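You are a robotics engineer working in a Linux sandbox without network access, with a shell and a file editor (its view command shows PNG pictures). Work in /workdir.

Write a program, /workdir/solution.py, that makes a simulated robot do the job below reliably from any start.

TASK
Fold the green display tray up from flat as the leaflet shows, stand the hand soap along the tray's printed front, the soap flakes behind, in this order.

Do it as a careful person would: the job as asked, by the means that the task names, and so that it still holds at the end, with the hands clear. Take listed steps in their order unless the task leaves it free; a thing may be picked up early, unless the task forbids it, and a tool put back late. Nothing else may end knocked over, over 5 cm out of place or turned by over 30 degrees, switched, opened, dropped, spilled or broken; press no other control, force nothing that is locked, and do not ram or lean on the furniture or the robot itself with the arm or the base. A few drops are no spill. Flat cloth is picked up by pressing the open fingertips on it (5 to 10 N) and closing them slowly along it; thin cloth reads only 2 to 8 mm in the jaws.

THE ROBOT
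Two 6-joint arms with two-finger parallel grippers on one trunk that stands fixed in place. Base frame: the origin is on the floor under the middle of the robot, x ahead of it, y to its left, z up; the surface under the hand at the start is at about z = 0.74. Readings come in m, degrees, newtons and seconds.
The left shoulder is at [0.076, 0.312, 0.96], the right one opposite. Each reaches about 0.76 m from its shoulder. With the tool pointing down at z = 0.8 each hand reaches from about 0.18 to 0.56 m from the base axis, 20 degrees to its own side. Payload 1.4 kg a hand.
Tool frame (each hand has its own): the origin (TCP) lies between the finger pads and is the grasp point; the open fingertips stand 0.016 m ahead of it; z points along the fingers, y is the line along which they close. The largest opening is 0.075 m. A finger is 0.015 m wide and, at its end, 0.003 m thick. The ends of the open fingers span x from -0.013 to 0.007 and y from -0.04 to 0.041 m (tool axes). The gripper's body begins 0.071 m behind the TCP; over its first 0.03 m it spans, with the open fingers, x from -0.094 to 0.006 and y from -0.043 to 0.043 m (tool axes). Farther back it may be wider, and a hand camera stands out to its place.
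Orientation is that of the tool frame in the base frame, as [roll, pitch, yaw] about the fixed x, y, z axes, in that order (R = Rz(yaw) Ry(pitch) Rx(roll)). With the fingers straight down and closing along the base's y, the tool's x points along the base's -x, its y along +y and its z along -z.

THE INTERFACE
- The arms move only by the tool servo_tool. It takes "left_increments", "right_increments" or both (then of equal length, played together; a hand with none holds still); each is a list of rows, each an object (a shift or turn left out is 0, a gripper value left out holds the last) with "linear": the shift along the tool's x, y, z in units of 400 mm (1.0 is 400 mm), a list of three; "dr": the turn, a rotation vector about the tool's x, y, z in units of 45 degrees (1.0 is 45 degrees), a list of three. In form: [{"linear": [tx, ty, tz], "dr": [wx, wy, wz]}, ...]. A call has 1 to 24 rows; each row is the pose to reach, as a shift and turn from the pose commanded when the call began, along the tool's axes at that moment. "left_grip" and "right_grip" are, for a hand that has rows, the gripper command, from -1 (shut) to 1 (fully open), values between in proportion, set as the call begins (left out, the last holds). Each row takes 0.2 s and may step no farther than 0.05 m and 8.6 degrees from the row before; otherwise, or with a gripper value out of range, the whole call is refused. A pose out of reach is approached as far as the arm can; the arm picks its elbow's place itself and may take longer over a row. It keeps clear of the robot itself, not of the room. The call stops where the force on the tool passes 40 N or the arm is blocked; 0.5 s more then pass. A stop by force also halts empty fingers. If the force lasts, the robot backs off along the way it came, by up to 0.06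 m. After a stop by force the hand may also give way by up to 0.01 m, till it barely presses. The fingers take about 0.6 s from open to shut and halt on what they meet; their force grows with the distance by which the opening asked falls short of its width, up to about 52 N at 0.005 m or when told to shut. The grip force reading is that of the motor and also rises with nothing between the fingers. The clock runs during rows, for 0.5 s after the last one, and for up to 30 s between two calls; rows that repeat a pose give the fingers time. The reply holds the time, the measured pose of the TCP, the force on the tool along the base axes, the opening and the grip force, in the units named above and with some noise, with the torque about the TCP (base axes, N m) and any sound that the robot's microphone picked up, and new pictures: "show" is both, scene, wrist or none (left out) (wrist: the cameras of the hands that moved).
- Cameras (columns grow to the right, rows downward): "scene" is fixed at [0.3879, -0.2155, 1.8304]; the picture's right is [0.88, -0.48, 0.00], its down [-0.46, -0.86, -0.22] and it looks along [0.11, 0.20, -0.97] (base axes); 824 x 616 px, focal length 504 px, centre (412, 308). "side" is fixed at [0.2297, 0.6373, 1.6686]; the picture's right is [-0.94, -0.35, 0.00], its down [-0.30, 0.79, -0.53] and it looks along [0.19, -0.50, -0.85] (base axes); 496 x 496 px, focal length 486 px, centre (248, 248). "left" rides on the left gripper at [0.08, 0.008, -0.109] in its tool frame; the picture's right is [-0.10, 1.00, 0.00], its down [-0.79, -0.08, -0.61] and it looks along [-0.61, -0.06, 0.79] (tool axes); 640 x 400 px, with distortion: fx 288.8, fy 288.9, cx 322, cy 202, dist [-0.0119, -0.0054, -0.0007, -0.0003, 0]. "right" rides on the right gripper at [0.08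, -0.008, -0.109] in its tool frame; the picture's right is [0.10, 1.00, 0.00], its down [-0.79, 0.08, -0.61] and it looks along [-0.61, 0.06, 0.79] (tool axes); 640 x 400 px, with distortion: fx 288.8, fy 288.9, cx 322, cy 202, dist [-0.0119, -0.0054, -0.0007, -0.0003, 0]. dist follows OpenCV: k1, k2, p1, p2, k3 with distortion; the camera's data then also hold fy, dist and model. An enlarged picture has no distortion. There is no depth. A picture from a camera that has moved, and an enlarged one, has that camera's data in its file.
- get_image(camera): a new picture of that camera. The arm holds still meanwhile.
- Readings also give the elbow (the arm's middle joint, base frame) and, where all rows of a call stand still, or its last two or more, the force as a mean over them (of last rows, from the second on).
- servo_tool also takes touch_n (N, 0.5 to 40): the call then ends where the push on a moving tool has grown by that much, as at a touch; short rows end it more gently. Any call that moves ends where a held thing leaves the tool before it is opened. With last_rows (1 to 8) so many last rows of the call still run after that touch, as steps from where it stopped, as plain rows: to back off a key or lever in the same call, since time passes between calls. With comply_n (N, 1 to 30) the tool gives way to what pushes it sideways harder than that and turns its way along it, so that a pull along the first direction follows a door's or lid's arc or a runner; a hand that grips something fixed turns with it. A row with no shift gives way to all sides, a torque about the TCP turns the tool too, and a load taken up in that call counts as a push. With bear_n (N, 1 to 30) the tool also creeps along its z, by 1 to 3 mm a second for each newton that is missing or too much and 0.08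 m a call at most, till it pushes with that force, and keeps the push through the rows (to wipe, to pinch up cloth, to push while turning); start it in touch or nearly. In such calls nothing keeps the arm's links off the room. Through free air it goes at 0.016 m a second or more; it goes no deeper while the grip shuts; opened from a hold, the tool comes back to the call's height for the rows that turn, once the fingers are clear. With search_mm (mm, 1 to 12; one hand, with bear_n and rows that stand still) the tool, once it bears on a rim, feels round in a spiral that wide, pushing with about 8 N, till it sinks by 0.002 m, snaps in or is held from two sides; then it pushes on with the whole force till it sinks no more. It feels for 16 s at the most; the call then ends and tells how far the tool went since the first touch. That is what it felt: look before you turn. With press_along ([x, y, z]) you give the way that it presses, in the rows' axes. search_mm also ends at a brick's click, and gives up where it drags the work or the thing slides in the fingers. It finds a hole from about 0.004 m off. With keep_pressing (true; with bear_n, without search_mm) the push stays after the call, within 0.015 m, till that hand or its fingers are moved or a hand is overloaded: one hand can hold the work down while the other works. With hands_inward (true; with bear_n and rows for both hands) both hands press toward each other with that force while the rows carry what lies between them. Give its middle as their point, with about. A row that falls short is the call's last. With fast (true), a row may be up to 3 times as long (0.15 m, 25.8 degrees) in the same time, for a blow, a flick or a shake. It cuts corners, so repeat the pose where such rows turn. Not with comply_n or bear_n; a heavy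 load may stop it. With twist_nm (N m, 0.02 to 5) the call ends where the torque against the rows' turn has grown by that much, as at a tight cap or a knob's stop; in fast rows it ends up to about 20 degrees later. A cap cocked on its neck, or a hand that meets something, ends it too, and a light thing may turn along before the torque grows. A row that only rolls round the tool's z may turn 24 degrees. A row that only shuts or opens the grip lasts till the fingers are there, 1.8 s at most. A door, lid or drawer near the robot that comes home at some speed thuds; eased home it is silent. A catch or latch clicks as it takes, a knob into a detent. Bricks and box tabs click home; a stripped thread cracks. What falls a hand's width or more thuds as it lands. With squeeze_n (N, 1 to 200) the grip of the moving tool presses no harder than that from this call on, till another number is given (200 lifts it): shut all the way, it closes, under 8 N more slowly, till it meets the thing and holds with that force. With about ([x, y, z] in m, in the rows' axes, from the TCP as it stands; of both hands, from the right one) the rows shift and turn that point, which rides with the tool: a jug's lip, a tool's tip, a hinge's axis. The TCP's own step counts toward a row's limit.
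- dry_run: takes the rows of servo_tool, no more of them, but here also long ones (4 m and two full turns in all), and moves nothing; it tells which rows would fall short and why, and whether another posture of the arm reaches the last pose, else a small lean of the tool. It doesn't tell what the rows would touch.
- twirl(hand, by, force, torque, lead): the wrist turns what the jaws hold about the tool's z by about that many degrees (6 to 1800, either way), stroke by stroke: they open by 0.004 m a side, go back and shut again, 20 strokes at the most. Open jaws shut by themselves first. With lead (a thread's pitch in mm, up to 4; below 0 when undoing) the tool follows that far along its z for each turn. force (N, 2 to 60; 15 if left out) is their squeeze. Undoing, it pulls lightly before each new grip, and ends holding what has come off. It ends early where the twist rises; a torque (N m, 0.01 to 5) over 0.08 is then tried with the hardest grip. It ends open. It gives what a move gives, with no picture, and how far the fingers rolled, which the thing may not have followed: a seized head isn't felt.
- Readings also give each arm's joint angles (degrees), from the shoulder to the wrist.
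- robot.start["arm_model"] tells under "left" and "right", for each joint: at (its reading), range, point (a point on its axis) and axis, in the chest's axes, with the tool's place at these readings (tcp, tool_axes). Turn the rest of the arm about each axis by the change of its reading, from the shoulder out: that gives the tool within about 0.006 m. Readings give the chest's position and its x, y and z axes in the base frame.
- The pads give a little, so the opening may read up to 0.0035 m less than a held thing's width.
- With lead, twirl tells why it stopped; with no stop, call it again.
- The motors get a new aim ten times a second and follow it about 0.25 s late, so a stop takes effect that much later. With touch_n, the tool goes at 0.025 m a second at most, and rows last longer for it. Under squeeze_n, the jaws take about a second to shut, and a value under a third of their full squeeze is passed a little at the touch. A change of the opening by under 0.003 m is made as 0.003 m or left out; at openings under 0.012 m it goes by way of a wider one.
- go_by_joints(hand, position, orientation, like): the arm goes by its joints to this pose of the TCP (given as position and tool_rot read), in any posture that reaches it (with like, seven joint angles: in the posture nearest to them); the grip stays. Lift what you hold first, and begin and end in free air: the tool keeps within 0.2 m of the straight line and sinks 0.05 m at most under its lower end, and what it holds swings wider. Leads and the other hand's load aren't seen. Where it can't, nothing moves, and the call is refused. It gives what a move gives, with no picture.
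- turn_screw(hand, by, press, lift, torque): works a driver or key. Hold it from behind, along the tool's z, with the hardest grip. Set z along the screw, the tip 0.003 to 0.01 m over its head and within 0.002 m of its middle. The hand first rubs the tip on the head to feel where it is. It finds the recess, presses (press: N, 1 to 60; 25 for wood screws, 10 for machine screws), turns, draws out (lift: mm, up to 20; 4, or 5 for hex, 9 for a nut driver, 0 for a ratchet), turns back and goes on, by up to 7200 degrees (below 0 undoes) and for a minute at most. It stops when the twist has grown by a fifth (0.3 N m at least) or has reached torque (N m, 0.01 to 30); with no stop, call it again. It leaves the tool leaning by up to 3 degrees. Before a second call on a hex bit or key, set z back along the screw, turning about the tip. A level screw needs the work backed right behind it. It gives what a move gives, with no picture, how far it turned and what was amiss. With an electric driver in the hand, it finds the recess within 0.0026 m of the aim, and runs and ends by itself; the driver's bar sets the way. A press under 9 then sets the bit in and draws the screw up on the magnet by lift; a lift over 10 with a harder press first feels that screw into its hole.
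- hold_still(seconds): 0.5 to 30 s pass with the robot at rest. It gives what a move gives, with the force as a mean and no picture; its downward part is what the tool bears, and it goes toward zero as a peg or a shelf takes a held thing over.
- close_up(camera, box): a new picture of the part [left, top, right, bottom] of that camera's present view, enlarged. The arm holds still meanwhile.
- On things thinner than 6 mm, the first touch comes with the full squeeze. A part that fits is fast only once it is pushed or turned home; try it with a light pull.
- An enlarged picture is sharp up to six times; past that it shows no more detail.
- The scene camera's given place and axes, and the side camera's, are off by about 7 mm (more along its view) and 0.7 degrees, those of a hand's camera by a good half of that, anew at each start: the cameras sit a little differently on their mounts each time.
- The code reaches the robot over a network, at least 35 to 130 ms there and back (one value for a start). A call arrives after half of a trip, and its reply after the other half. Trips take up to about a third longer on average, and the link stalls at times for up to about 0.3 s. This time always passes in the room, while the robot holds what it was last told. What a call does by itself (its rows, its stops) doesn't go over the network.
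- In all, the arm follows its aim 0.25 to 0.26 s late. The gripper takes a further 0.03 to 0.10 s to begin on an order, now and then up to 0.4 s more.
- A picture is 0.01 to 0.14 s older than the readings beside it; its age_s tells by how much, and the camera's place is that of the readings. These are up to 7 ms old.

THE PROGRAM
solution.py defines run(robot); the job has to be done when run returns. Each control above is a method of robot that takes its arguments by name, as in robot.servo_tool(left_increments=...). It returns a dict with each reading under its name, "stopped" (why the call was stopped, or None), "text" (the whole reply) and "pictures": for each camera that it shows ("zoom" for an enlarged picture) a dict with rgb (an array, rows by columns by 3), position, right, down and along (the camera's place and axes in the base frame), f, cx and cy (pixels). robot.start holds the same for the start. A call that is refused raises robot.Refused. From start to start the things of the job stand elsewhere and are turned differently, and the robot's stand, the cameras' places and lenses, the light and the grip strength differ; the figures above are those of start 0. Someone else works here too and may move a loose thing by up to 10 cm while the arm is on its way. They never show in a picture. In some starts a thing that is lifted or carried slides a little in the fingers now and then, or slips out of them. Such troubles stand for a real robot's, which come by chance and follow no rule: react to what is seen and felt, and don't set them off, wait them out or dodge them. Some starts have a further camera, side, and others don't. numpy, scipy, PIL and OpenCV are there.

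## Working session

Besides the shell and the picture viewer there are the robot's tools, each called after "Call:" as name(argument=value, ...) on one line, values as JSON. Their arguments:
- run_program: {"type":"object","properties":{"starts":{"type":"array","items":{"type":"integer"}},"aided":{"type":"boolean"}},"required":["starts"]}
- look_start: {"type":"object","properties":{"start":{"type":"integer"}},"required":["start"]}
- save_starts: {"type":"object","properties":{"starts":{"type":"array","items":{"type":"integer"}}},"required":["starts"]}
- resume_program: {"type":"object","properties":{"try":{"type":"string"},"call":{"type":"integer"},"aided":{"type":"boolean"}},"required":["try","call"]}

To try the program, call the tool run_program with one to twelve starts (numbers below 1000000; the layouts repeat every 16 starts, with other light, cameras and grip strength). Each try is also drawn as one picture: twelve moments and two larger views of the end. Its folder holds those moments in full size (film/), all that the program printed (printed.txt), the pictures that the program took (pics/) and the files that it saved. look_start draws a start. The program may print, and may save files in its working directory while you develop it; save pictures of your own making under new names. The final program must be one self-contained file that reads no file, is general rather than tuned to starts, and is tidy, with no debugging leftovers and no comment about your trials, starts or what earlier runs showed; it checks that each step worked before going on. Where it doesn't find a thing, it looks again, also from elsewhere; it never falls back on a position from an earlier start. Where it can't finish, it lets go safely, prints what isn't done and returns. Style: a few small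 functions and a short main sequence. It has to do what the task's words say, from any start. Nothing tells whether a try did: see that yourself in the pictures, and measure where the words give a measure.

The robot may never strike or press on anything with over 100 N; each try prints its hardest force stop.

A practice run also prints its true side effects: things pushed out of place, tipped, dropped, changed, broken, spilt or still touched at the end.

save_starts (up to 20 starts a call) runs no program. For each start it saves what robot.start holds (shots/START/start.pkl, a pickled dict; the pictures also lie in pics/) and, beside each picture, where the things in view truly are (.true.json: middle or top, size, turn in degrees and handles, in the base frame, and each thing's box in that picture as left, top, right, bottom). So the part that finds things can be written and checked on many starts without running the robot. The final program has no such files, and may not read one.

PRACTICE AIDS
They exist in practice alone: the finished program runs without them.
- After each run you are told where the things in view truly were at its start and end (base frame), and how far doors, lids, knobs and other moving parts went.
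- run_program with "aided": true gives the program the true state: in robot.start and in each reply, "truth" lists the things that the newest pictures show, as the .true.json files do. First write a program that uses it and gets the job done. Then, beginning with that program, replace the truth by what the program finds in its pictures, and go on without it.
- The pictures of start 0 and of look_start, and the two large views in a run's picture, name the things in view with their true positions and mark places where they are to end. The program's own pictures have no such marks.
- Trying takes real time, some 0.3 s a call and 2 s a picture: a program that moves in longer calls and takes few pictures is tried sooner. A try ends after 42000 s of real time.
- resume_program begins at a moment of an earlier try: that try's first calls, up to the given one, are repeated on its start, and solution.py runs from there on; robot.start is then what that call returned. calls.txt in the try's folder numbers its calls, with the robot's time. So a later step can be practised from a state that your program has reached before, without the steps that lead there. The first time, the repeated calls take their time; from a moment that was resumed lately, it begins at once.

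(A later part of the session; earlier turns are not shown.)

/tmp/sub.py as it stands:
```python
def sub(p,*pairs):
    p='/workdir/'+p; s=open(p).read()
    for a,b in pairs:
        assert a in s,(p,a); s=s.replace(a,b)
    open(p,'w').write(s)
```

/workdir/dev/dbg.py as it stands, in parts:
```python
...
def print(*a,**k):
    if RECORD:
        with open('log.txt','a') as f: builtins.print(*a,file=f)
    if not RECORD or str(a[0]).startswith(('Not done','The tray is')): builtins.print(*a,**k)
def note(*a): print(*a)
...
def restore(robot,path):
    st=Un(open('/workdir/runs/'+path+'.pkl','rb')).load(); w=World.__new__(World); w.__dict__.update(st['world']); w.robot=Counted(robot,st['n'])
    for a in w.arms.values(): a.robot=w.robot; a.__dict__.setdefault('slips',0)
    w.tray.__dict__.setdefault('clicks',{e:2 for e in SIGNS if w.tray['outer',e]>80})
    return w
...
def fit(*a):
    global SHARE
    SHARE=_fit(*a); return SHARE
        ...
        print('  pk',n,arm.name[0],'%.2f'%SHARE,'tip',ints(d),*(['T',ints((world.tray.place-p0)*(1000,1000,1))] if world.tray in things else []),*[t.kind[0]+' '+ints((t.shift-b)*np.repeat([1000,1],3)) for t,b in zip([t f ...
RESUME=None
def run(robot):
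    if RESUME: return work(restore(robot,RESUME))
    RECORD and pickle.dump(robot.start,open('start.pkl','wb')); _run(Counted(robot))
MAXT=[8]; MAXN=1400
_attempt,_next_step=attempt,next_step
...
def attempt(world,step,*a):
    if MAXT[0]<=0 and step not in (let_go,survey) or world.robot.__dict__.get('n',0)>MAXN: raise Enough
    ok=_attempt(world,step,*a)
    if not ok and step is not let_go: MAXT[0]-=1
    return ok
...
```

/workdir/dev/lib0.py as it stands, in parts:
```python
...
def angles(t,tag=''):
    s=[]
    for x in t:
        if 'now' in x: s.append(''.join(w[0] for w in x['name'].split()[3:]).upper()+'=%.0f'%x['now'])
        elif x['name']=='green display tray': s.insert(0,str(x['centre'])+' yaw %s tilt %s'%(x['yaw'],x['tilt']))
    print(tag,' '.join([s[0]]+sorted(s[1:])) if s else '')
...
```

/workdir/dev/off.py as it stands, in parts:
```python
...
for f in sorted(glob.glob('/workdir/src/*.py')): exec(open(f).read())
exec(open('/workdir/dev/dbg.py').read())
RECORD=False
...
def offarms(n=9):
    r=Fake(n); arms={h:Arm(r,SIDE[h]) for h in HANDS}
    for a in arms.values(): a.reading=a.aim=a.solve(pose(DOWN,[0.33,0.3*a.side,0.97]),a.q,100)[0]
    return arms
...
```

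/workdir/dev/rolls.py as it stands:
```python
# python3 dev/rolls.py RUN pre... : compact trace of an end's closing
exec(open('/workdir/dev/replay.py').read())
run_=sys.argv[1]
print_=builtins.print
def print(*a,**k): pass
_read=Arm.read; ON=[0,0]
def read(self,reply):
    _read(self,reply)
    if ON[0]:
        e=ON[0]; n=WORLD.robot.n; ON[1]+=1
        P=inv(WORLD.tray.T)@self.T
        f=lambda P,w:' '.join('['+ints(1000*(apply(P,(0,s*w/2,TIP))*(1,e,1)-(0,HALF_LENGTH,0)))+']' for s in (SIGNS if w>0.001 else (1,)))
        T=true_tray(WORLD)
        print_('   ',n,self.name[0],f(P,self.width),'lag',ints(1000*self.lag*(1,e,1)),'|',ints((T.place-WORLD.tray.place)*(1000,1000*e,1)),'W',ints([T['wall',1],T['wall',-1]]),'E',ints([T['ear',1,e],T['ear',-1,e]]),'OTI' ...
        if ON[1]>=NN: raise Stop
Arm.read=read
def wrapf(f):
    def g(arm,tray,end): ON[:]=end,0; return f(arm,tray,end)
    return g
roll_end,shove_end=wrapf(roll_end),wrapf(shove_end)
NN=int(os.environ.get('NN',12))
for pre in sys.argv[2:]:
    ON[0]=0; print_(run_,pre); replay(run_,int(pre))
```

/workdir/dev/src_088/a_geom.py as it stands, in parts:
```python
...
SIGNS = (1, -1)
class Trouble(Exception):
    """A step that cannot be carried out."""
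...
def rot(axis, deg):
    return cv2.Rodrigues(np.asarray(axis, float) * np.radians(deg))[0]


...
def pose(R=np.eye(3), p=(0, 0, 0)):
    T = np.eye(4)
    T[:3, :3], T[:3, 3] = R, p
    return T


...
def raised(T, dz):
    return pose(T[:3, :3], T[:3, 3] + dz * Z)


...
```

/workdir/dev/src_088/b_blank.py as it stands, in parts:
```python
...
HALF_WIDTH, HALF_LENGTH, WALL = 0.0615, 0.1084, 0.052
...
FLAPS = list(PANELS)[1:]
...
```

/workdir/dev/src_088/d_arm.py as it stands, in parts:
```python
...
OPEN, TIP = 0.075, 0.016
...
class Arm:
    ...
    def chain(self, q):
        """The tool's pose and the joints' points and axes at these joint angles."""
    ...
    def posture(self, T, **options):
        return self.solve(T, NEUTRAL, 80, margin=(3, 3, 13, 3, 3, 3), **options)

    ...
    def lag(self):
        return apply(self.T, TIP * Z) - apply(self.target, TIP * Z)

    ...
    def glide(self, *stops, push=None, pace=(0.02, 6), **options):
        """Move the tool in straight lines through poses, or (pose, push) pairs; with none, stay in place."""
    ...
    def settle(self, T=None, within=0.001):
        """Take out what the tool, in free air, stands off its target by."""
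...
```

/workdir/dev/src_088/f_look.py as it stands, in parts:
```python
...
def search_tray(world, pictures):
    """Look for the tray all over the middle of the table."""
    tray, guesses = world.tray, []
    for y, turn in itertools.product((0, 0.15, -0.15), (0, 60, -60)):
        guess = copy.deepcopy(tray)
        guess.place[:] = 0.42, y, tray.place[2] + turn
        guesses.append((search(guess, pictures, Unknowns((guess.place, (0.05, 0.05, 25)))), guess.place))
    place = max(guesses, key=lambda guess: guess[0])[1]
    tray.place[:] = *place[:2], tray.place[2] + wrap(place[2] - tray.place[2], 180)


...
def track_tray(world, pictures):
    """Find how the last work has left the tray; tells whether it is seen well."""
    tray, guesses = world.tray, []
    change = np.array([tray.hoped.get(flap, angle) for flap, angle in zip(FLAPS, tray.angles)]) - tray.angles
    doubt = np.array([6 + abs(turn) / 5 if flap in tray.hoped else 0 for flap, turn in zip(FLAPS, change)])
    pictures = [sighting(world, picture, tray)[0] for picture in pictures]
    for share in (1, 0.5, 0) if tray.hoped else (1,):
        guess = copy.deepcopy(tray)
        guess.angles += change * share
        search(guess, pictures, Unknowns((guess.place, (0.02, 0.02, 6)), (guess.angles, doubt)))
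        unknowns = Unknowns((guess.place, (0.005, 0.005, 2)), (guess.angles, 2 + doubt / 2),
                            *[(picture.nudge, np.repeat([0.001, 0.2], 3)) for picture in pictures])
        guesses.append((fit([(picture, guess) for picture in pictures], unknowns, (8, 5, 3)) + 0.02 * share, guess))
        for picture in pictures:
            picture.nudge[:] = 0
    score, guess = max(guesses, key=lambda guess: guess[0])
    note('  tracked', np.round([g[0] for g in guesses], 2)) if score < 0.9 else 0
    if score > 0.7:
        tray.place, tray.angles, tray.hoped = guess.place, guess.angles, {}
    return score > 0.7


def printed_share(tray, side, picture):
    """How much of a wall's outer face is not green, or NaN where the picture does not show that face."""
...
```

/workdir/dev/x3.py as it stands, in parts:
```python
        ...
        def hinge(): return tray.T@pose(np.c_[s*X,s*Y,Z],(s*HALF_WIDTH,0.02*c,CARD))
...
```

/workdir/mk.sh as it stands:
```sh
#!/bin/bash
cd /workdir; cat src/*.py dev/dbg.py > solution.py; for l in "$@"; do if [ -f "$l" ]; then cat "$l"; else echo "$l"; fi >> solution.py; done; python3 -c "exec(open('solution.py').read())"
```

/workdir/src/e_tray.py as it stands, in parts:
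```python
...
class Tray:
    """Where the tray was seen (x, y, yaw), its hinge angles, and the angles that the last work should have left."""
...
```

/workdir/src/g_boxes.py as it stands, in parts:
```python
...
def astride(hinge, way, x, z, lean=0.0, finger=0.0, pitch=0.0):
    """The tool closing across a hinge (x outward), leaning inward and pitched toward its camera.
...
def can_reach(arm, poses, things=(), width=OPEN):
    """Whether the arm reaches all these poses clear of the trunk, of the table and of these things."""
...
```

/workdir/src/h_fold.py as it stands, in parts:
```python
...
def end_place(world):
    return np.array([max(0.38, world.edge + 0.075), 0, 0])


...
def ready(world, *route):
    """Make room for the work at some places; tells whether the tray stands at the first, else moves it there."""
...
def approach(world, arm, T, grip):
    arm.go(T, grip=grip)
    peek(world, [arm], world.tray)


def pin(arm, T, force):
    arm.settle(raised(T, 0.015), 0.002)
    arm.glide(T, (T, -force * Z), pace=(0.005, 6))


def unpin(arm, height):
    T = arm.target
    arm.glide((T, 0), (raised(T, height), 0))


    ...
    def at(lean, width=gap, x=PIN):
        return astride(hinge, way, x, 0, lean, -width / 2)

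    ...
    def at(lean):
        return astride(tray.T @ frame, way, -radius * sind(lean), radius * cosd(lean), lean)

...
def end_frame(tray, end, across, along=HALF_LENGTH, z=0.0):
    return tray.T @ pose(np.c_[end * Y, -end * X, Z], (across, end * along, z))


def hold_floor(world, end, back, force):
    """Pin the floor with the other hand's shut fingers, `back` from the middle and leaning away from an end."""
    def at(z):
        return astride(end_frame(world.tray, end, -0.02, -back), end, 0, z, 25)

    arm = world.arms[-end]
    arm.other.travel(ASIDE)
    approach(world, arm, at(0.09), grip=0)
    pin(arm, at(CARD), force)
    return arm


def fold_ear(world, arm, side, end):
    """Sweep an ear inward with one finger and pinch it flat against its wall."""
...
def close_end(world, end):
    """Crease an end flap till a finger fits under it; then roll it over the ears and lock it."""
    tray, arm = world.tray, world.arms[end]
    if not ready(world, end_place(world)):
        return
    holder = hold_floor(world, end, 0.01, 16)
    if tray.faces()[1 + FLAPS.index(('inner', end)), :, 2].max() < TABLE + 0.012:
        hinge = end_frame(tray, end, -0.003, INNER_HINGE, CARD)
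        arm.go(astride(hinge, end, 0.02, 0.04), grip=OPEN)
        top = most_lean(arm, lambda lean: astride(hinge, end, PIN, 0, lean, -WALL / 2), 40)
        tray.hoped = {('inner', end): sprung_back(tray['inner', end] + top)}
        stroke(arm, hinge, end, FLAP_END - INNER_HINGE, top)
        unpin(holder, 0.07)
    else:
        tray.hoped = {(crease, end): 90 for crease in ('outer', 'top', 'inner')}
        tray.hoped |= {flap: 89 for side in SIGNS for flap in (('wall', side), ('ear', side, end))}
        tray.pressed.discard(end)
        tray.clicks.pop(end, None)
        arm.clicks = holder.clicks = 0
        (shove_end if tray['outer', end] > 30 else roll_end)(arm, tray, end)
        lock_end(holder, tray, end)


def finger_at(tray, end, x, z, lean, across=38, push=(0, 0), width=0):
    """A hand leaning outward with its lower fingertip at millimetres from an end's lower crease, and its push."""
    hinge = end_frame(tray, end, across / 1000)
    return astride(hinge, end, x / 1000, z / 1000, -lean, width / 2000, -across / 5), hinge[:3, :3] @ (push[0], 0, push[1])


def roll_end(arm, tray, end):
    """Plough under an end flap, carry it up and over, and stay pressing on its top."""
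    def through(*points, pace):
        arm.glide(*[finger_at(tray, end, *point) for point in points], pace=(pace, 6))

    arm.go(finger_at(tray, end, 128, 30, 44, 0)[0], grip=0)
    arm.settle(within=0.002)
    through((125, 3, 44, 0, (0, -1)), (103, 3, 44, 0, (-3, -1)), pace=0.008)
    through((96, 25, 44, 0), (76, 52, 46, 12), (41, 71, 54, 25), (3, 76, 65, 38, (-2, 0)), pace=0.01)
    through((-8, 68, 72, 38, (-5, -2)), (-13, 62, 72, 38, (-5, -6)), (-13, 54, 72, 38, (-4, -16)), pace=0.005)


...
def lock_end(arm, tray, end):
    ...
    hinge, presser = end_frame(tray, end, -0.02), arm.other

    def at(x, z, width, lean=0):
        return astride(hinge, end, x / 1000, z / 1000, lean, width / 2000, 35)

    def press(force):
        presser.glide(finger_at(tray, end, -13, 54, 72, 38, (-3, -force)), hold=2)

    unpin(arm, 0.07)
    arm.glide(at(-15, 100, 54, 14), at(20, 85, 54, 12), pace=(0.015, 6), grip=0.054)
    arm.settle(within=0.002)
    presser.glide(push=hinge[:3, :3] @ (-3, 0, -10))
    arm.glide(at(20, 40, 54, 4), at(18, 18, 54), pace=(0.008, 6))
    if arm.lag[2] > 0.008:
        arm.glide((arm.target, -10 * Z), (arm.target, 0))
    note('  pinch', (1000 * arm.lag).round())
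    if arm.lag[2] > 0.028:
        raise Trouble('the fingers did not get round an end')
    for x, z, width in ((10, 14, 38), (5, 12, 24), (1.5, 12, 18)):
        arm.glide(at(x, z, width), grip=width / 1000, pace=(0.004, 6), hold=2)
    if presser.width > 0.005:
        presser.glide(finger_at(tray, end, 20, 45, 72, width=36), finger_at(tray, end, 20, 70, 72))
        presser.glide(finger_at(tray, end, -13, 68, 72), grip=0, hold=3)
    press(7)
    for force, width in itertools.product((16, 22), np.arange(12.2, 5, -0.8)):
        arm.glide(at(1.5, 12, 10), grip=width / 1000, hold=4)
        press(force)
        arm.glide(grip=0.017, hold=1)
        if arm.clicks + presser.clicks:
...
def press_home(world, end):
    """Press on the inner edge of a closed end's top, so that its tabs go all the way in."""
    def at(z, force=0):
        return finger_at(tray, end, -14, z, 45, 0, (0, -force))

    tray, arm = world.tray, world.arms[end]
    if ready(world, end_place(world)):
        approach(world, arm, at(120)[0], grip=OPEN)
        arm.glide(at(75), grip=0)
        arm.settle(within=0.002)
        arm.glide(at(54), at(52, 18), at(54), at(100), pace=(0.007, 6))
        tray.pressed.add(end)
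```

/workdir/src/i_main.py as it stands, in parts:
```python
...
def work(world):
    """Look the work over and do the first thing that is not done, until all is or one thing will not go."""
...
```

```bash
cd /workdir && sed -i 's/^roll_end,shove_end=wrapf(roll_end),wrapf(shove_end)/roll_end,shove_end=wrapf(roll_end),wrapf(shove_end)\n_ph=press_home\ndef ph(world,end): ON[:]=end,0; return _ph(world,end)\nJOB[:]=[e[:2]+(ph,)+e[3:] if e[2] is _ph else e for e in JOB]/' dev/rolls.py && (NN=8 python3 dev/rolls.py 093_start36 457 643; NN=8 python3 dev/rolls.py 093_start40 592 ) > v/r1.txt & (NN=45 python3 dev/rolls.py 093_start36 598 | tail -26) > v/r2.txt; wait; cat v/r1.txt v/r2.txt | cut -c3-; ls runs/093_start36 | head -30 | tr '\n' ' '; ls start0/pics
```

```text
3_start36 457
  464 l [-2,14,90] [-2,-40,142] lag -2,1,-4 | -1,-17,-1 W 88,88 E 90,90 OTI 90,85,94 
  465 l [1,14,90] [0,-40,142] lag 0,1,-4 | -1,-17,-1 W 88,88 E 90,90 OTI 90,85,94 
  467 l [-1,-13,70] lag -1,1,-5 | 1,-17,-2 W 88,88 E 90,90 OTI 90,85,94 
  468 l [1,-13,72] lag 1,1,-3 | 1,-17,-2 W 88,88 E 90,90 OTI 90,85,94 
  469 l [1,-13,72] lag 1,1,-3 | 1,-17,-2 W 88,88 E 90,90 OTI 90,85,94 
  470 l [1,-13,72] lag 1,1,-3 | 1,-17,-2 W 88,88 E 90,90 OTI 90,85,94 
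  471 l [0,-13,97] lag 0,1,-3 | 1,-17,-2 W 88,88 E 90,90 OTI 89,88,91 
  472 l [19,122,230] [-55,115,229] lag -3,-1,-1 | 1,-17,-2 W 88,88 E 90,90 OTI 89,88,91 
3_start36 643
  650 r [-2,-40,145] [-2,13,92] lag -2,0,-1 | -2,16,-2 W 89,90 E 90,90 OTI 90,81,98 
  651 r [0,-41,145] [1,12,92] lag 0,0,-1 | -2,16,-2 W 89,90 E 90,90 OTI 90,81,98 
  653 r [1,-11,72] lag 1,3,-3 | -1,19,-2 W 89,90 E 90,90 OTI 90,81,98 
  654 r [-1,-12,73] lag -1,2,-2 | -1,19,-2 W 89,90 E 90,90 OTI 90,81,98 
  655 r [-1,-14,73] lag -1,0,-2 | -1,19,-2 W 89,90 E 90,90 OTI 90,81,98 
  656 r [1,-14,75] lag 1,0,0 | -1,19,-2 W 89,90 E 90,90 OTI 90,81,98 
  657 r [0,-14,102] lag 0,0,2 | -1,20,-2 W 89,90 E 90,90 OTI 90,82,98 
  658 r [-71,109,233] [3,122,235] lag -1,-1,3 | -1,20,-2 W 89,90 E 90,90 OTI 90,82,98 
3_start40 592
  599 l [2,13,92] [2,-40,145] lag 2,1,-1 | -5,-15,-2 W 88,88 E 90,90 OTI 90,84,95 
  600 l [5,13,92] [3,-41,145] lag 4,0,-1 | -5,-15,-2 W 88,88 E 90,90 OTI 90,84,95 
  602 l [2,-13,76] lag 2,1,1 | -3,-13,-3 W 88,88 E 90,90 OTI 90,84,95 
  603 l [1,-13,97] lag 1,1,-3 | -3,-13,-3 W 88,88 E 90,90 OTI 89,87,92 
  604 l [9,122,232] [-65,109,231] lag 2,-2,2 | -3,-13,-3 W 88,88 E 90,90 OTI 89,87,92 
  605 l [9,122,232] [-65,109,231] lag 2,-2,2 | -3,-13,-3 W 88,88 E 90,90 OTI 89,87,92 
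  606 r [-73,-324,234] [0,-338,236] lag -1,0,5 | -3,-13,-3 W 88,88 E 90,90 OTI 89,87,92 
  610 r [-148,-652,223] [-204,-701,219] lag 70,38,1 | -5,-16,-2 W 88,88 E 90,90 OTI 89,87,92 
  674 l [38,-658,59] [67,-615,59] lag 2,0,2 | -1,15,-1 W 89,90 E 90,90 OTI 90,82,98 
  675 l [75,-388,85] [69,-337,85] lag 3,1,3 | -1,15,-1 W 89,90 E 90,90 OTI 90,82,98 
  677 l [73,-388,63] [67,-337,63] lag 1,0,2 | -1,15,-1 W 89,90 E 90,90 OTI 90,82,98 
  678 l [73,-396,61] [65,-329,61] lag 1,1,0 | -1,15,-1 W 89,90 E 90,90 OTI 90,82,98 
  679 l [72,-397,121] [63,-329,120] lag -1,0,5 | -1,15,-1 W 89,90 E 90,90 OTI 90,82,98 
  680 l [1,-339,239] [-73,-326,237] lag -1,1,8 | -1,15,-1 W 89,90 E 90,90 OTI 90,82,98 
  681 r [-52,171,235] [9,214,230] lag 9,77,2 | -1,15,-1 W 89,90 E 90,90 OTI 90,82,98 
  682 r [-69,108,234] [5,120,235] lag 0,-2,4 | -1,15,-1 W 89,90 E 90,90 OTI 90,82,98 
  686 r [-133,435,226] [-189,485,222] lag 69,-39,4 | -1,16,-1 W 89,90 E 90,90 OTI 90,82,98 
  687 r [-194,488,221] [-266,507,221] lag 0,-1,2 | -1,16,-1 W 89,90 E 90,90 OTI 90,82,98 
  688 l [73,-399,114] [65,-325,114] lag 0,0,2 | -1,16,-1 W 89,90 E 90,90 OTI 90,82,98 
  690 l [73,-401,94] [63,-327,94] lag 0,0,2 | -1,16,-1 W 89,90 E 90,90 OTI 90,82,98 
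  691 l [74,-402,93] [65,-327,93] lag 1,-1,1 | -1,16,-1 W 89,90 E 90,90 OTI 90,82,98 
  692 l [73,-400,91] [64,-326,91] lag 0,1,-1 | -1,16,-1 W 89,90 E 90,90 OTI 90,82,98 
  693 l [72,-400,90] [63,-326,90] lag -1,1,-2 | -1,16,-1 W 89,90 E 90,90 OTI 90,82,98 
  694 l [73,-400,58] [65,-326,58] lag 1,1,1 | -1,16,-1 W 89,90 E 90,90 OTI 90,82,98 
  695 l [72,-388,58] [66,-337,58] lag 1,1,1 | -1,16,-1 W 89,90 E 90,90 OTI 90,82,98 
  696 l [72,-388,83] [66,-336,83] lag -1,0,1 | -1,16,-1 W 89,90 E 90,90 OTI 90,82,98 
  698 l [74,-387,60] [68,-336,59] lag 3,0,0 | -1,16,-1 W 89,90 E 90,90 OTI 90,82,98 
  699 l [73,-396,58] [65,-328,57] lag 0,0,-2 | -1,16,-1 W 89,90 E 90,90 OTI 90,82,98 
  700 l [72,-396,119] [64,-329,119] lag 0,-1,5 | -1,16,-1 W 89,90 E 90,90 OTI 90,82,98 
  701 l [0,-339,238] [-73,-326,237] lag -1,1,7 | -1,16,-1 W 89,90 E 90,90 OTI 90,82,98 
  702 r [-52,171,236] [9,214,231] lag 10,77,3 | -1,16,-1 W 89,90 E 90,90 OTI 90,82,98 
  703 r [-69,108,234] [5,120,235] lag 0,-3,4 | -1,16,-1 W 89,90 E 90,90 OTI 90,82,98 
  707 r [-134,434,227] [-190,484,222] lag 69,-38,5 | -1,16,-2 W 89,90 E 90,90 OTI 90,82,98 
  708 r [-195,486,221] [-268,506,220] lag 0,-2,1 | -1,16,-2 W 89,90 E 90,90 OTI 90,82,98 
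c007.png c010.png c012.png c014.png c017.png c019.png c021.png c023.png c025.png c027.png c029.png c031.png c033.png c035.png c037.png c042.png c044.png c048.png c049.png c050.png c055.png c064.png c070.png c078.png c084.png c093.png c099.png c1003.png c1011.png c1018.png 000_left.json
000_left.png
000_right.json
000_right.png
000_scene.json
000_scene.png
000_side.json
000_side.png
```

```bash
cd /workdir && cp -r src dev/src_093 && cat > /tmp/e1.py <<'EOF'
exec(open('/workdir/dev/sub.py').read())
sub('src/h_fold.py',
("""        (shove_end if tray['outer', end] > 30 else roll_end)(arm, tray, end)
""","""        curled = tray['outer', end] > 30 and tray['top', end] + tray['inner', end] > 50
        (shove_end if curled else roll_end)(arm, tray, end)
"""),
("""    through((125, 3, 44, 0, (0, -1)), (103, 3, 44, 0, (-3, -1)), pace=0.008)
    through((96, 25, 44, 0), (76, 52, 46, 12), (41, 71, 54, 25), (3, 76, 65, 38, (-2, 0)), pace=0.01)
    through((-8, 68, 72, 38, (-5, -2)), (-13, 62, 72, 38, (-5, -6)), (-13, 54, 72, 38, (-4, -16)), pace=0.005)
""","""    through((125, 3, 44, 0, (0, -1.5)), (96, 3, 44, 0, (-3, -1.5)), pace=0.008)
    through((91, 25, 44, 0, (-1, 0)), (73, 52, 46, 12), (41, 72, 54, 25), (3, 80, 65, 38, (-2, 0)), pace=0.01)
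    through((-12, 76, 72, 38, (-4, -2)), (-19, 66, 72, 38, (-4, -7)), (-15, 54, 72, 38, (-3, -16)), pace=0.005)
"""),
("""    unpin(arm, 0.07)
    arm.glide(at(-15, 100, 54, 14), at(20, 85, 54, 12), pace=(0.015, 6), grip=0.054)
    arm.settle(within=0.002)
    presser.glide(push=hinge[:3, :3] @ (-3, 0, -10))
    arm.glide(at(20, 40, 54, 4), at(18, 18, 54), pace=(0.008, 6))
    if arm.lag[2] > 0.008:
        arm.glide((arm.target, -10 * Z), (arm.target, 0))
    note('  pinch', (1000 * arm.lag).round())
    if arm.lag[2] > 0.028:
        raise Trouble('the fingers did not get round an end')
    for x, z, width in ((10, 14, 38), (5, 12, 24), (1.5, 12, 18)):
        arm.glide(at(x, z, width), grip=width / 1000, pace=(0.004, 6), hold=2)
""","""    def tuck():
        arm.glide(at(20, 85, 54, 12), pace=(0.015, 6), grip=0.054)
        arm.settle(within=0.002)
        arm.glide(at(20, 50, 54, 4), at(19, 32, 54), pace=(0.008, 6))
        for x, z, width in ((6, 26, 39), (3, 18, 30), (2, 14, 23), (1.5, 12, 18)):
            arm.glide(at(x, z, width), grip=width / 1000, pace=(0.004, 6), hold=2)
            if arm.lag[2] > 0.016:
                arm.glide((arm.target, -8 * Z), (arm.target, 0))
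        note('  pinch', (1000 * arm.lag).round(), arm.width)
        return arm.width < 0.021 and arm.lag[2] < 0.02

    unpin(arm, 0.07)
    arm.glide(at(-15, 100, 54, 14), pace=(0.015, 6), grip=0.054)
    presser.glide(push=hinge[:3, :3] @ (-3, 0, -10))
    if presser.lag[2] < -0.018 or not (tuck() or tuck()):
        raise Trouble('an end was not tucked in')
"""),
("""    def at(z, force=0):
        return finger_at(tray, end, -14, z, 45, 0, (0, -force))

    tray, arm = world.tray, world.arms[end]
    if ready(world, end_place(world)):
        approach(world, arm, at(120)[0], grip=OPEN)
        arm.glide(at(75), grip=0)
        arm.settle(within=0.002)
        arm.glide(at(54), at(52, 18), at(54), at(100), pace=(0.007, 6))
        tray.pressed.add(end)
""","""    def at(z):
        return astride(end_frame(tray, end, 0, HALF_LENGTH - 0.0055) @ pose(rot(Z, -90)), 1, 0, z)

    tray, arm = world.tray, world.arms[end]
    if ready(world, end_place(world)):
        approach(world, arm, at(0.13), grip=OPEN)
        arm.glide(at(0.08), grip=0)
        pin(arm, at(WALL + 0.004), 24)
        unpin(arm, 0.05)
        tray.pressed.add(end)
"""))
sub('src/f_look.py',
("""        guess = copy.deepcopy(tray)
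        guess.angles += change * share
""","""        guess = copy.deepcopy(tray)
        guess.angles += change * share
        if guesses:
            guess.place[:] = max(guesses, key=lambda guess: guess[0])[1].place
"""),
("""        guesses.append((fit([(picture, guess) for picture in pictures], unknowns, (8, 5, 3)) + 0.02 * share, guess))
""","""        score = fit([(picture, guess) for picture in pictures], unknowns, (8, 5, 3)) + 0.02 * share
        guesses.append((score - 0.3 * (guess.angles.max() > 170), guess))
"""),
("""        tray.place, tray.angles, tray.hoped = guess.place, guess.angles, {}
""","""        tray.place, tray.angles, tray.hoped = guess.place, guess.angles, {}
        for end, crease in itertools.product(SIGNS, ('top', 'inner')):
            if tray.clicks.get(end) and tray['outer', end] > 80:    # green on green shows too little of these
                tray.angles[FLAPS.index((crease, end))] = 90
"""))
sub('dev/dbg.py',
("""    if RESUME: return work(restore(robot,RESUME))
""","""    if RESUME: return work(restore(robot,pick(robot,RESUME)))
"""),
("RESUME=None\n","""RESUME=None; UNTIL=None
def pick(robot,names):
    if isinstance(names,str): return names
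    def miss(name):
        w=restore(robot,name); return sum(np.abs(a.chain(a.reading)[0][:3,3]-robot.start[a.name+'_position']).sum() for a in w.arms.values())
    name=min(names,key=miss); print('resumed',name,'%.4f'%miss(name)); return name
"""),
("""    ok=_attempt(world,step,*a)
""","""    if UNTIL and step not in (let_go,survey,explore) and eval(UNTIL): raise Enough
    ok=_attempt(world,step,*a)
"""))
EOF
python3 /tmp/e1.py && cat > /tmp/t.py <<'EOF'
exec(open('/workdir/dev/off.py').read())
A=offarms(); t=Tray((0.38,0,0))
for end in SIGNS:
  for a in (-90,90):
    T=astride(end_frame(t,end,0,HALF_LENGTH-0.0055)@pose(rot(Z,a)),1,0,0.056); print(end,a,T[:3,0].round(2),A['left' if end>0 else 'right'].posture(T), can_reach(A['left' if end>0 else 'right'],[T,raised(T,0.08)]))
EOF
python3 /tmp/t.py
```

```text
1 -90 [-0.  1.  0.] (array([ 36.9943,  36.7894,  95.1542,  48.0543,  90.0015, -52.9806]), np.float64(1.1333704737706772e-07)) True
1 90 [-0. -1.  0.] (array([ 25.3583,  28.2795, 109.2818,  42.4336,  89.8293, 115.    ]), np.float64(0.0016309178560380217)) False
-1 -90 [ 0. -1.  0.] (array([ 37.033 ,  36.8204,  95.0935,  48.0793,  90.0028, -52.992 ]), np.float64(1.139151700909493e-07)) True
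-1 90 [0. 1. 0.] (array([ 25.3819,  28.3125, 109.2164,  42.4647,  89.846 , 115.    ]), np.float64(0.0015178848729679815)) False
```

```bash
cd /workdir && mkdir -p keep && ./mk.sh "RESUME=['093_start33/pre398','093_start40/pre456','093_start37/pre424','093_start38/pre454','093_start36/pre406','093_start42/pre387']" "UNTIL='step is stand_in_tray or step is close_end and a[0]==-1'" "MAXT=[3]"
```

```text
(no output)
```

Call:
resume_program(try="093_start33", call=398, aided=true)

```text
start 33: the program ran to its end; ended at 1187 s after 68 calls; force stops 0; side effects: none; picture: runs/094_start33/film.png
truly, at the start (base frame, m): green display tray middle [0.293, 0.048, 0.741], turned -138.0 degrees; hand soap box middle [0.245, 0.416, 0.78], turned -104.0 degrees; hand soap box middle [0.329, 0.279, 0.78], turned -4.0 degrees; hand soap box middle [0.534, 0.371, 0.78], turned 176.0 degrees; soap flakes box middle [0.224, -0.219, 0.802], turned -6.0 degrees; soap flakes box middle [0.421, -0.243, 0.802], turned -35.0 degrees; green display tray right back ear middle [0.254, -0.105, 0.741], turned to 0.0 degrees (shut 90.0, open 0.0); green display tray left front ear middle [0.332, 0.201, 0.741], turned to 0.0 degrees (shut 90.0, open 0.0); green display tray right outer wall middle [0.193, -0.043, 0.741], turned to 0.0 degrees (shut 90.0, open 0.0); green display tray right wall top middle [0.171, -0.063, 0.741], turned to 0.0 degrees (shut 90.0, open 0.0); green display tray right inner wall middle [0.15, -0.083, 0.741], turned to 0.0 degrees (shut 90.0, open 0.0); green display tray back wall middle [0.353, -0.017, 0.741], turned to 0.0 degrees (shut 90.0, open 0.0); green display tray left outer wall middle [0.393, 0.139, 0.741], turned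 to 0.0 degrees (shut 90.0, open 0.0); green display tray left wall top middle [0.415, 0.159, 0.741], turned to 0.0 degrees (shut 90.0, open 0.0); green display tray left inner wall middle [0.437, 0.179, 0.741], turned to 0.0 degrees (shut 90.0, open 0.0); green display tray front wall middle [0.234, 0.113, 0.741], turned to 0.0 degrees (shut 90.0, open 0.0)
truly, at the end (base frame, m): green display tray middle [0.38, 0.001, 0.741], turned -86.0 degrees; hand soap box middle [0.245, 0.521, 0.78], turned -131.0 degrees; hand soap box middle [0.375, 0.526, 0.78], turned 35.0 degrees; hand soap box middle [0.315, 0.621, 0.78], turned -129.0 degrees; soap flakes box middle [0.252, -0.536, 0.802], turned -51.0 degrees; soap flakes box middle [0.415, -0.539, 0.802], turned -33.0 degrees; green display tray left wall top middle [0.373, 0.106, 0.794], turned to 93.5 degrees (shut 90.0, open 0.0); green display tray right front ear middle [0.351, -0.108, 0.768], turned to 85.5 degrees (shut 90.0, open 0.0); green display tray left outer wall middle [0.373, 0.109, 0.768], turned to 89.5 degrees (shut 90.0, open 0.0); green display tray left front ear middle [0.338, 0.103, 0.768], turned to 89.5 degrees (shut 90.0, open 0.0); green display tray right inner wall middle [0.392, -0.193, 0.742], turned to -0.1 degrees (shut 90.0, open 0.0); green display tray left inner wall middle [0.374, 0.102, 0.768], turned to 85.7 degrees (shut 90.0, open 0.0); green display tray left back ear middle [0.409, 0.108, 0.768], turned to 89.5 degrees (shut 90.0, open 0.0); green display tray right wall top middle [0.39, -0.164, 0.742], turned to -0.1 degrees (shut 90.0, open 0.0); green display tray right back ear middle [0.422, -0.104, 0.768], turned to 86.5 degrees (shut 90.0, open 0.0); green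 display tray right outer wall middle [0.388, -0.134, 0.742], turned to 0.1 degrees (shut 90.0, open 0.0)
truly, parts that move: green display tray right back ear turns from 90 (shut) to 0 (open) degrees: 0 at the start, -7.8 to 172 on the way, 86.5 at the end; green display tray left front ear turns from 90 (shut) to 0 (open) degrees: 0 at the start, -6.4 to 161.8 on the way, 89.5 at the end; green display tray right outer wall turns from 90 (shut) to 0 (open) degrees: 0 at the start, 0 to 0.3 on the way, 0.1 at the end; green display tray right wall top turns from 90 (shut) to 0 (open) degrees: 0 at the start, -0.1 to 0 on the way, -0.1 at the end; green display tray right inner wall turns from 90 (shut) to 0 (open) degrees: 0 at the start, -0.1 to 0 on the way, -0.1 at the end; green display tray back wall turns from 90 (shut) to 0 (open) degrees: 0 at the start, 0 to 140.1 on the way, 87.8 at the end; green display tray left outer wall turns from 90 (shut) to 0 (open) degrees: 0 at the start, -0.1 to 90.3 on the way, 89.5 at the end; green display tray left wall top turns from 90 (shut) to 0 (open) degrees: 0 at the start, -0.8 to 95 on the way, 93.5 at the end
Not done: cut off by the development cap
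```

Call:
resume_program(try="093_start37", call=424, aided=true)

```text
start 37: the program ran to its end; ended at 1315 s after 124 calls; force stops 0; side effects: none; picture: runs/095_start37/film.png
truly, at the start (base frame, m): green display tray middle [0.484, 0.096, 0.741], turned -95.0 degrees; hand soap box middle [0.556, 0.49, 0.78], turned -2.0 degrees; hand soap box middle [0.672, 0.389, 0.78], turned 81.0 degrees; hand soap box middle [0.625, 0.278, 0.78], turned 4.0 degrees; soap flakes box middle [0.449, -0.255, 0.802], turned -98.0 degrees; soap flakes box middle [0.698, -0.195, 0.802], turned 97.0 degrees; green display tray right front ear middle [0.387, -0.029, 0.741], turned to 0.0 degrees (shut 90.0, open 0.0); green display tray front wall middle [0.396, 0.103, 0.741], turned to 0.0 degrees (shut 90.0, open 0.0); green display tray right wall top middle [0.471, -0.068, 0.741], turned to 0.0 degrees (shut 90.0, open 0.0); green display tray right outer wall middle [0.473, -0.039, 0.741], turned to 0.0 degrees (shut 90.0, open 0.0); green display tray right inner wall middle [0.469, -0.098, 0.741], turned to 0.0 degrees (shut 90.0, open 0.0); green display tray right back ear middle [0.56, -0.042, 0.741], turned to 0.0 degrees (shut 90.0, open 0.0); green display tray left front ear middle [0.408, 0.234, 0.741], turned to 0.0 degrees (shut 90.0, open 0.0); green display tray back wall middle [0.572, 0.089, 0.741], turned to 0.0 degrees (shut 90.0, open 0.0); green display tray left inner wall middle [0.499, 0.29, 0.741], turned to 0.0 degrees (shut 90.0, open 0.0); green display tray left wall top middle [0.497, 0.26, 0.741], turned to 0.0 degrees (shut 90.0, open 0.0)
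truly, at the end (base frame, m): green display tray middle [0.42, 0.0, 0.741], turned -87.0 degrees; hand soap box middle [0.556, 0.49, 0.78], turned -2.0 degrees; hand soap box middle [0.672, 0.389, 0.78], turned 81.0 degrees; hand soap box middle [0.437, 0.514, 0.78], turned 31.0 degrees; soap flakes box middle [0.443, -0.542, 0.802], turned 147.0 degrees; soap flakes box middle [0.698, -0.195, 0.802], turned 97.0 degrees; green display tray left wall top middle [0.413, 0.105, 0.794], turned to 93.6 degrees (shut 90.0, open 0.0); green display tray left outer wall middle [0.413, 0.108, 0.768], turned to 89.5 degrees (shut 90.0, open 0.0); green display tray left front ear middle [0.378, 0.103, 0.768], turned to 89.5 degrees (shut 90.0, open 0.0); green display tray left inner wall middle [0.413, 0.101, 0.768], turned to 85.6 degrees (shut 90.0, open 0.0); green display tray left back ear middle [0.448, 0.107, 0.768], turned to 89.5 degrees (shut 90.0, open 0.0); green display tray right front ear middle [0.391, -0.109, 0.768], turned to 86.6 degrees (shut 90.0, open 0.0); green display tray right inner wall middle [0.431, -0.194, 0.742], turned to 0.0 degrees (shut 90.0, open 0.0); green display tray right wall top middle [0.43, -0.165, 0.742], turned to -0.0 degrees (shut 90.0, open 0.0); green display tray right back ear middle [0.461, -0.104, 0.768], turned to 86.8 degrees (shut 90.0, open 0.0); green display tray right outer wall middle [0.428, -0.135, 0.742], turned to 0.0 degrees (shut 90.0, open 0.0)
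truly, parts that move: green display tray right front ear turns from 90 (shut) to 0 (open) degrees: 0 at the start, -4.3 to 172 on the way, 86.6 at the end; green display tray front wall turns from 90 (shut) to 0 (open) degrees: 0 at the start, 0 to 137.8 on the way, 87.5 at the end; green display tray right wall top turns from 90 (shut) to 0 (open) degrees: 0 at the start, 0 to 0 on the way, -0 at the end; green display tray right outer wall turns from 90 (shut) to 0 (open) degrees: 0 at the start, -0.1 to 1.2 on the way, 0 at the end; green display tray right inner wall turns from 90 (shut) to 0 (open) degrees: 0 at the start, 0 to 0 on the way, 0 at the end; green display tray right back ear turns from 90 (shut) to 0 (open) degrees: 0 at the start, -6.7 to 172 on the way, 86.8 at the end; green display tray left front ear turns from 90 (shut) to 0 (open) degrees: 0 at the start, -4.3 to 172 on the way, 89.5 at the end; green display tray back wall turns from 90 (shut) to 0 (open) degrees: 0 at the start, 0 to 139.5 on the way, 87.8 at the end
Not done: cut off by the development cap
```

```bash
cd /workdir; cat > dev/ends.sh <<'EOF'
#!/bin/bash
for r in "$@"; do echo "--- $r"; awk '/roll the left end|roll the right end|press the/{p=1} /stand soap/{p=0} p' /workdir/runs/$r/log.txt | grep -v "^  pk\|left the tool" | sed -E 's/ E[+-]+[0-9/]+//g; s/^== (roll|press) the/==/' | cut -c1-130 | paste -sd' ' | sed 's/ \[\([0-9]*\)\] [0-9]*s/\n[\1]/g' | tr -s ' '; done
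EOF
chmod +x dev/ends.sh; dev/ends.sh 094_start33 095_start37; NN=60 python3 dev/rolls.py 095_start37 424 | cut -c3-
```

```text
--- 094_start33
== left end over pinch [ 6. 4. 13.] 0.0167 lock 16 9.8 2
[449] 0.382,-0.002,3 err 2,-2,-1.2 W+90/88 W-87/87 O+96/90 T+90/94 I+90/86 == left end home
[461] 0.382,-0.001,3 err 2,-2,-1.0 W+89/88 W-88/88 O+92/90 T+90/94 I+90/86 == right end over Not done: cut off by the development cap
--- 095_start37
== left end over pinch [ 6. 2. 27.] 0.0191 pinch [ 5. 4. 10.] 0.0172 SHORT right ["arm can: row 1 (row 1: the arm can't take that pose from this posture; short by 0.0 m and 4.0 degrees)"] Trouble: the right arm fell short of a pose
[479] 0.408,0.000,-1 err -11,4,0.3 W+83/83 W-83/82 O+60/52 T+83/36 I+94/72 == left end over pinch [3. 4. 7.] 0.0175 lock 16 10.6 2
[528] 0.409,0.002,3 err -11,4,0.1 W+90/88 W-87/87 O+95/90 T+90/94 I+90/86 == left end home
[543] 0.408,0.004,3 err -12,4,0.2 W+89/88 W-88/88 O+92/90 T+90/94 I+90/86 == right end over Not done: cut off by the development cap
5_start37 424
  439 l [-4,127,28] lag -4,-1,-2 | 12,-6,0 W 72,82 E 87,86 OTI 0,-1,16 
  440 l [3,130,30] lag 3,2,0 | 12,-6,0 W 72,82 E 87,86 OTI 0,-1,16 
  441 l [2,128,30] lag 2,0,0 | 12,-6,0 W 72,82 E 87,86 OTI 0,-1,16 
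  442 l [-1,127,29] lag -1,-1,-1 | 12,-6,0 W 72,82 E 87,86 OTI 0,-1,16 
  443 l [-1,97,2] lag -1,1,-1 | 12,-6,0 W 72,82 E 87,86 OTI 0,0,20 
  444 l [36,2,84] lag -2,-1,4 | 12,-6,0 W 72,82 E 87,87 OTI 75,7,30 
  445 l [35,-20,52] lag -3,-5,-2 | 12,-6,0 W 72,82 E 90,89 OTI 89,19,79 
  446 r [-17,-117,77] lag 3,1,4 | 12,-6,0 W 72,82 E 90,89 OTI 89,19,79 
  447 r [-21,-11,103] [-21,-64,89] lag -1,4,3 | 12,-6,0 W 72,82 E 90,89 OTI 89,19,79 
  448 l [36,-21,54] lag -2,-5,0 | 12,-6,0 W 72,82 E 90,89 OTI 89,19,78 
  449 r [-21,22,86] [-21,-31,75] lag -1,2,1 | 12,-6,0 W 72,82 E 89,89 OTI 89,19,78 
  450 r [-19,20,86] [-19,-33,75] lag 1,0,1 | 12,-6,0 W 72,82 E 89,89 OTI 89,19,78 
  451 r [-18,24,51] [-18,-30,51] lag 2,5,19 | 12,-6,0 W 73,82 E 89,89 OTI 89,20,99 
  452 r [-18,12,50] [-17,-28,51] lag 3,6,24 | 10,-4,-1 W 73,82 E 89,89 OTI 89,20,101 
  453 r [-16,5,45] [-15,-35,45] lag 5,-1,19 | 10,-4,-1 W 74,82 E 89,89 OTI 89,20,103 
  454 r [-16,3,43] [-16,-28,44] lag 4,0,25 | 12,-5,0 W 75,82 E 89,90 OTI 90,18,110 
  455 r [-14,3,44] [-14,-27,45] lag 6,0,27 | 12,-5,0 W 76,82 E 90,89 OTI 89,21,110 
  455 l [36,-22,58] lag -2,-7,4 | 12,-5,0 W 76,82 E 90,89 OTI 89,21,110 
  456 l [37,-21,54] lag -1,-6,0 | 13,-5,0 W 76,82 E 89,90 OTI 90,17,114 
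  457 r [-15,4,40] [-14,-25,40] lag 6,1,22 | 13,-5,0 W 77,82 E 89,89 OTI 89,24,112 
  458 r [-14,4,40] [-14,-21,40] lag 6,1,26 | 13,-5,1 W 78,82 E 89,90 OTI 89,27,114 
  459 r [-14,4,39] [-14,-20,40] lag 6,1,25 | 13,-5,1 W 78,82 E 89,89 OTI 89,30,114 
  460 r [-14,3,39] [-14,-17,39] lag 6,1,27 | 13,-5,1 W 79,82 E 89,90 OTI 89,33,116 
  461 r [-14,4,39] [-14,-15,39] lag 6,2,27 | 13,-4,1 W 80,82 E 89,90 OTI 90,36,116 
  462 r [-20,23,90] [-20,-30,77] lag 0,3,4 | 14,-4,1 W 80,82 E 89,89 OTI 86,32,89 
  463 r [-21,21,86] [-21,-32,75] lag -1,1,1 | 14,-4,1 W 80,82 E 89,89 OTI 86,31,89 
  464 r [-16,16,35] [-16,-39,35] lag 4,-4,3 | 14,-4,0 W 80,82 E 89,89 OTI 86,32,99 
  465 r [-16,8,34] [-16,-32,34] lag 4,2,8 | 13,-4,0 W 80,82 E 89,89 OTI 88,31,107 
  466 r [-16,6,25] [-16,-24,25] lag 4,3,7 | 15,-4,1 W 81,82 E 90,90 OTI 90,31,119 
  467 r [-16,5,23] [-16,-18,23] lag 4,3,9 | 16,-4,2 W 81,82 E 90,90 OTI 90,36,122 
  468 r [-15,5,22] [-15,-12,22] lag 5,4,10 | 16,-3,2 W 82,82 E 90,90 OTI 90,44,123 
  469 l [37,-21,52] lag -1,-8,-2 | 16,-3,2 W 82,82 E 90,90 OTI 90,45,122 
  470 r [-15,6,22] [-15,-5,22] lag 5,4,10 | 15,-2,1 W 82,82 E 90,90 OTI 90,54,121 
  470 l [37,-23,56] lag -1,-9,2 | 15,-2,1 W 82,82 E 90,90 OTI 90,54,121 
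  471 l [36,-21,52] lag -2,-8,-2 | 15,-1,1 W 82,82 E 90,90 OTI 90,54,121 
  472 r [-15,7,21] [-15,-5,21] lag 5,5,9 | 15,-1,1 W 82,82 E 90,90 OTI 90,56,120 
  473 l [36,-21,48] lag -2,-8,-6 | 15,-1,1 W 83,83 E 90,90 OTI 90,58,119 
  474 r [-15,10,22] [-15,-7,21] lag 5,5,9 | 15,-1,1 W 83,83 E 90,90 OTI 90,63,110 
  475 r [-14,10,22] [-15,-7,21] lag 6,5,9 | 15,-1,1 W 83,83 E 90,90 OTI 90,64,108 
  476 r [-15,20,22] [-15,-18,21] lag 0,0,0 | 15,-1,1 W 83,83 E 90,90 OTI 90,65,94 
  477 r [-39,20,90] [-39,-17,89] lag 0,1,2 | 14,-1,1 W 83,83 E 90,90 OTI 90,66,72 
  478 l [37,-21,56] [36,-26,74] lag 0,-3,17 | 15,-1,1 W 83,83 E 90,90 OTI 90,53,72 
  479 l [43,18,85] [43,13,104] lag 1,1,-2 | 18,-3,0 W 83,82 E 88,84 OTI 52,36,72 
  480 r [-67,-324,235] [7,-337,236] lag -1,-1,5 | 18,-3,0 W 83,82 E 88,84 OTI 52,36,72 
  481 r [-68,-324,234] [6,-336,235] lag -1,0,5 | 18,-3,0 W 83,82 E 88,84 OTI 52,36,72 
  482 l [7,116,221] [-67,101,220] lag 1,1,0 | 18,-3,0 W 83,82 E 88,84 OTI 52,36,72 
  483 l [7,116,221] [-67,101,220] lag 1,1,0 | 18,-3,0 W 83,82 E 88,84 OTI 52,36,72 
  487 l [-135,433,212] [-112,362,220] lag 148,-100,-3 | 11,-4,0 W 83,82 E 88,84 OTI 52,36,72 
  488 l [-312,501,217] [-240,483,217] lag -3,-3,-2 | 11,-4,0 W 83,82 E 88,84 OTI 52,36,72 
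  489 r [-23,-121,87] lag -3,-3,-3 | 11,-4,0 W 83,82 E 88,84 OTI 52,36,72 
  490 r [-20,-119,87] lag 0,-1,-3 | 11,-4,0 W 83,82 E 88,84 OTI 52,36,72 
  492 r [-20,-119,16] lag 0,-1,-2 | 12,-5,0 W 83,82 E 88,84 OTI 52,36,72 
  493 r [-23,-122,-3] lag -3,-3,-6 | 12,-5,0 W 83,82 E 88,84 OTI 52,36,72 
  494 l [35,97,27] [35,76,56] lag -3,2,-8 | 12,-5,0 W 83,82 E 88,84 OTI 52,36,72 
  495 l [36,97,30] [36,76,59] lag -2,2,-5 | 12,-5,0 W 83,82 E 88,84 OTI 52,36,72 
  496 l [37,96,33] [37,75,62] lag -1,1,-2 | 12,-5,0 W 83,82 E 88,84 OTI 52,36,72 
  497 l [37,95,34] [37,74,63] lag -1,0,-1 | 12,-5,0 W 83,82 E 88,84 OTI 52,36,72 
  498 l [36,0,31] [37,-14,65] lag -1,-1,-6 | 12,-5,0 W 83,82 E 89,89 OTI 86,36,72 
  499 l [36,2,13] [37,-13,47] lag -2,0,-9 | 12,-5,0 W 83,82 E 88,88 OTI 82,49,75 
  500 r [-18,-119,76] lag 2,0,3 | 12,-5,0 W 83,82 E 88,88 OTI 82,50,74 
  501 r [-22,-13,102] [-22,-65,89] lag -2,2,2 | 12,-5,0 W 83,82 E 88,88 OTI 82,50,74 
  502 l [36,1,14] [36,-13,48] lag -2,0,-8 | 12,-5,0 W 83,82 E 88,88 OTI 82,50,74 
  503 r [-20,20,86] [-21,-33,75] lag 0,0,1 | 12,-5,0 W 83,82 E 88,88 OTI 82,50,74 
  504 r [-17,17,39] [-17,-37,39] lag 3,-2,7 | 12,-5,0 W 83,82 E 88,88 OTI 84,44,86 
  505 r [-15,7,34] [-15,-32,34] lag 5,1,8 | 12,-5,0 W 83,83 E 89,89 OTI 86,45,97 
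  506 r [-16,7,27] [-16,-23,27] lag 4,4,9 | 15,-7,2 W 83,83 E 89,89 OTI 88,58,100 
  507 r [-16,6,21] [-16,-16,20] lag 4,4,6 | 19,-9,4 W 83,83 E 90,90 OTI 90,63,110 
  508 r [-17,5,19] [-17,-13,18] lag 3,4,7 | 19,-9,4 W 83,83 E 90,90 OTI 90,65,113 
  509 l [37,29,46] [37,17,80] lag -1,3,-7 | 21,0,5 W 83,83 E 90,90 OTI 90,56,113 
  510 l [38,-13,62] lag 0,0,-6 | 21,0,5 W 83,83 E 90,90 OTI 90,56,113 
  511 l [39,-16,52] lag 1,-3,-2 | 21,0,5 W 83,83 E 90,90 OTI 90,63,107 
  512 r [-18,6,18] [-18,-7,17] lag 2,3,5 | 15,-1,2 W 83,83 E 90,90 OTI 90,66,110 
  513 l [38,-18,48] lag 0,-5,-6 | 15,-1,2 W 83,83 E 90,90 OTI 90,69,107 
  514 r [-18,8,18] [-18,-9,18] lag 2,3,6 | 15,-1,2 W 83,83 E 90,90 OTI 90,69,107 
  515 r [-18,8,18] [-18,-6,18] lag 2,4,6 | 15,-1,2 W 83,83 E 90,90 OTI 90,68,108 
  515 l [38,-19,55] lag 0,-6,1 | 15,-1,2 W 83,83 E 90,90 OTI 90,68,108 
  516 l [39,-17,48] lag 1,-4,-6 | 15,-1,2 W 83,83 E 90,90 OTI 90,70,107 
  517 r [-18,6,16] [-18,-5,16] lag 2,4,4 | 15,-1,2 W 83,83 E 90,90 OTI 90,71,107 
  518 l [39,-17,48] lag 1,-4,-6 | 15,-1,2 W 83,83 E 90,90 OTI 90,71,107 
  519 r [-18,9,17] [-18,-8,17] lag 2,4,5 | 15,-1,2 W 83,83 E 90,90 OTI 90,70,107 
  520 r [-18,8,17] [-18,-5,17] lag 2,5,5 | 15,0,2 W 83,83 E 90,90 OTI 90,69,108 
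  520 l [38,-18,54] lag 0,-5,0 | 15,0,2 W 83,83 E 90,90 OTI 90,69,108 
  521 l [38,-17,47] lag 0,-4,-7 | 15,0,2 W 83,83 E 90,90 OTI 90,72,108 
  522 r [-18,6,16] [-18,-4,16] lag 2,5,4 | 15,0,3 W 84,84 E 90,90 OTI 90,76,104 
  523 l [38,-17,47] lag 0,-4,-7 | 15,0,3 W 84,84 E 90,90 OTI 90,80,100 
  524 r [-21,7,14] [-21,-10,14] lag -1,2,2 | 15,0,3 W 88,88 E 90,90 OTI 90,80,100 clickclick
  525 l [38,-16,42] lag 0,-3,-12 | 15,0,3 W 88,88 E 90,90 OTI 90,95,86 
  526 l [38,70,108] lag 0,0,-2 | 16,0,4 W 88,88 E 90,90 OTI 90,94,86 
  527 r [-20,21,16] [-20,-54,16] lag 0,1,0 | 13,-3,4 W 88,87 E 90,90 OTI 90,94,86 
  528 r [-20,25,88] [-20,-50,77] lag 0,5,3 | 13,-3,4 W 88,87 E 90,90 OTI 90,94,86 
  529 r [-66,-326,234] [8,-339,234] lag 0,-2,4 | 13,-3,4 W 88,87 E 90,90 OTI 90,94,86 
  530 r [-66,-325,233] [8,-337,234] lag -1,-1,4 | 13,-3,4 W 88,87 E 90,90 OTI 90,94,86 
  531 l [4,115,221] [-69,102,219] lag 0,1,-1 | 13,-3,4 W 88,87 E 90,90 OTI 90,94,86 
  535 l [36,-8,127] [-39,-7,126] lag -2,-2,-4 | 11,-4,0 W 88,87 E 90,90 OTI 90,94,86 
  537 l [-4,-8,75] lag -4,-3,-5 | 11,-5,-1 W 88,87 E 90,90 OTI 90,94,86 
  538 l [-3,-9,67] lag -2,-4,-4 | 11,-5,-1 W 88,87 E 90,90 OTI 90,94,86 
  539 l [-2,-8,68] lag -2,-3,-3 | 11,-5,-1 W 88,87 E 90,90 OTI 90,94,86 
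  540 l [-1,-7,68] lag -1,-1,-3 | 11,-5,-1 W 88,87 E 90,90 OTI 90,94,86 
  541 l [-1,-6,69] lag -1,-1,-2 | 11,-5,-1 W 88,87 E 90,90 OTI 90,94,86 
  542 l [-5,-2,45] lag -5,3,-11 | 11,-4,-1 W 88,87 E 90,90 OTI 90,94,86 
  543 l [2,-5,105] lag 2,0,-1 | 11,-3,-1 W 88,88 E 90,90 OTI 90,94,86 
  544 l [22,113,225] [-52,104,224] lag 1,-1,4 | 11,-3,-1 W 88,88 E 90,90 OTI 90,94,86 
  545 r [-83,-319,229] [-10,-337,229] lag -1,-1,-1 | 11,-3,-1 W 88,88 E 90,90 OTI 90,94,86 
```

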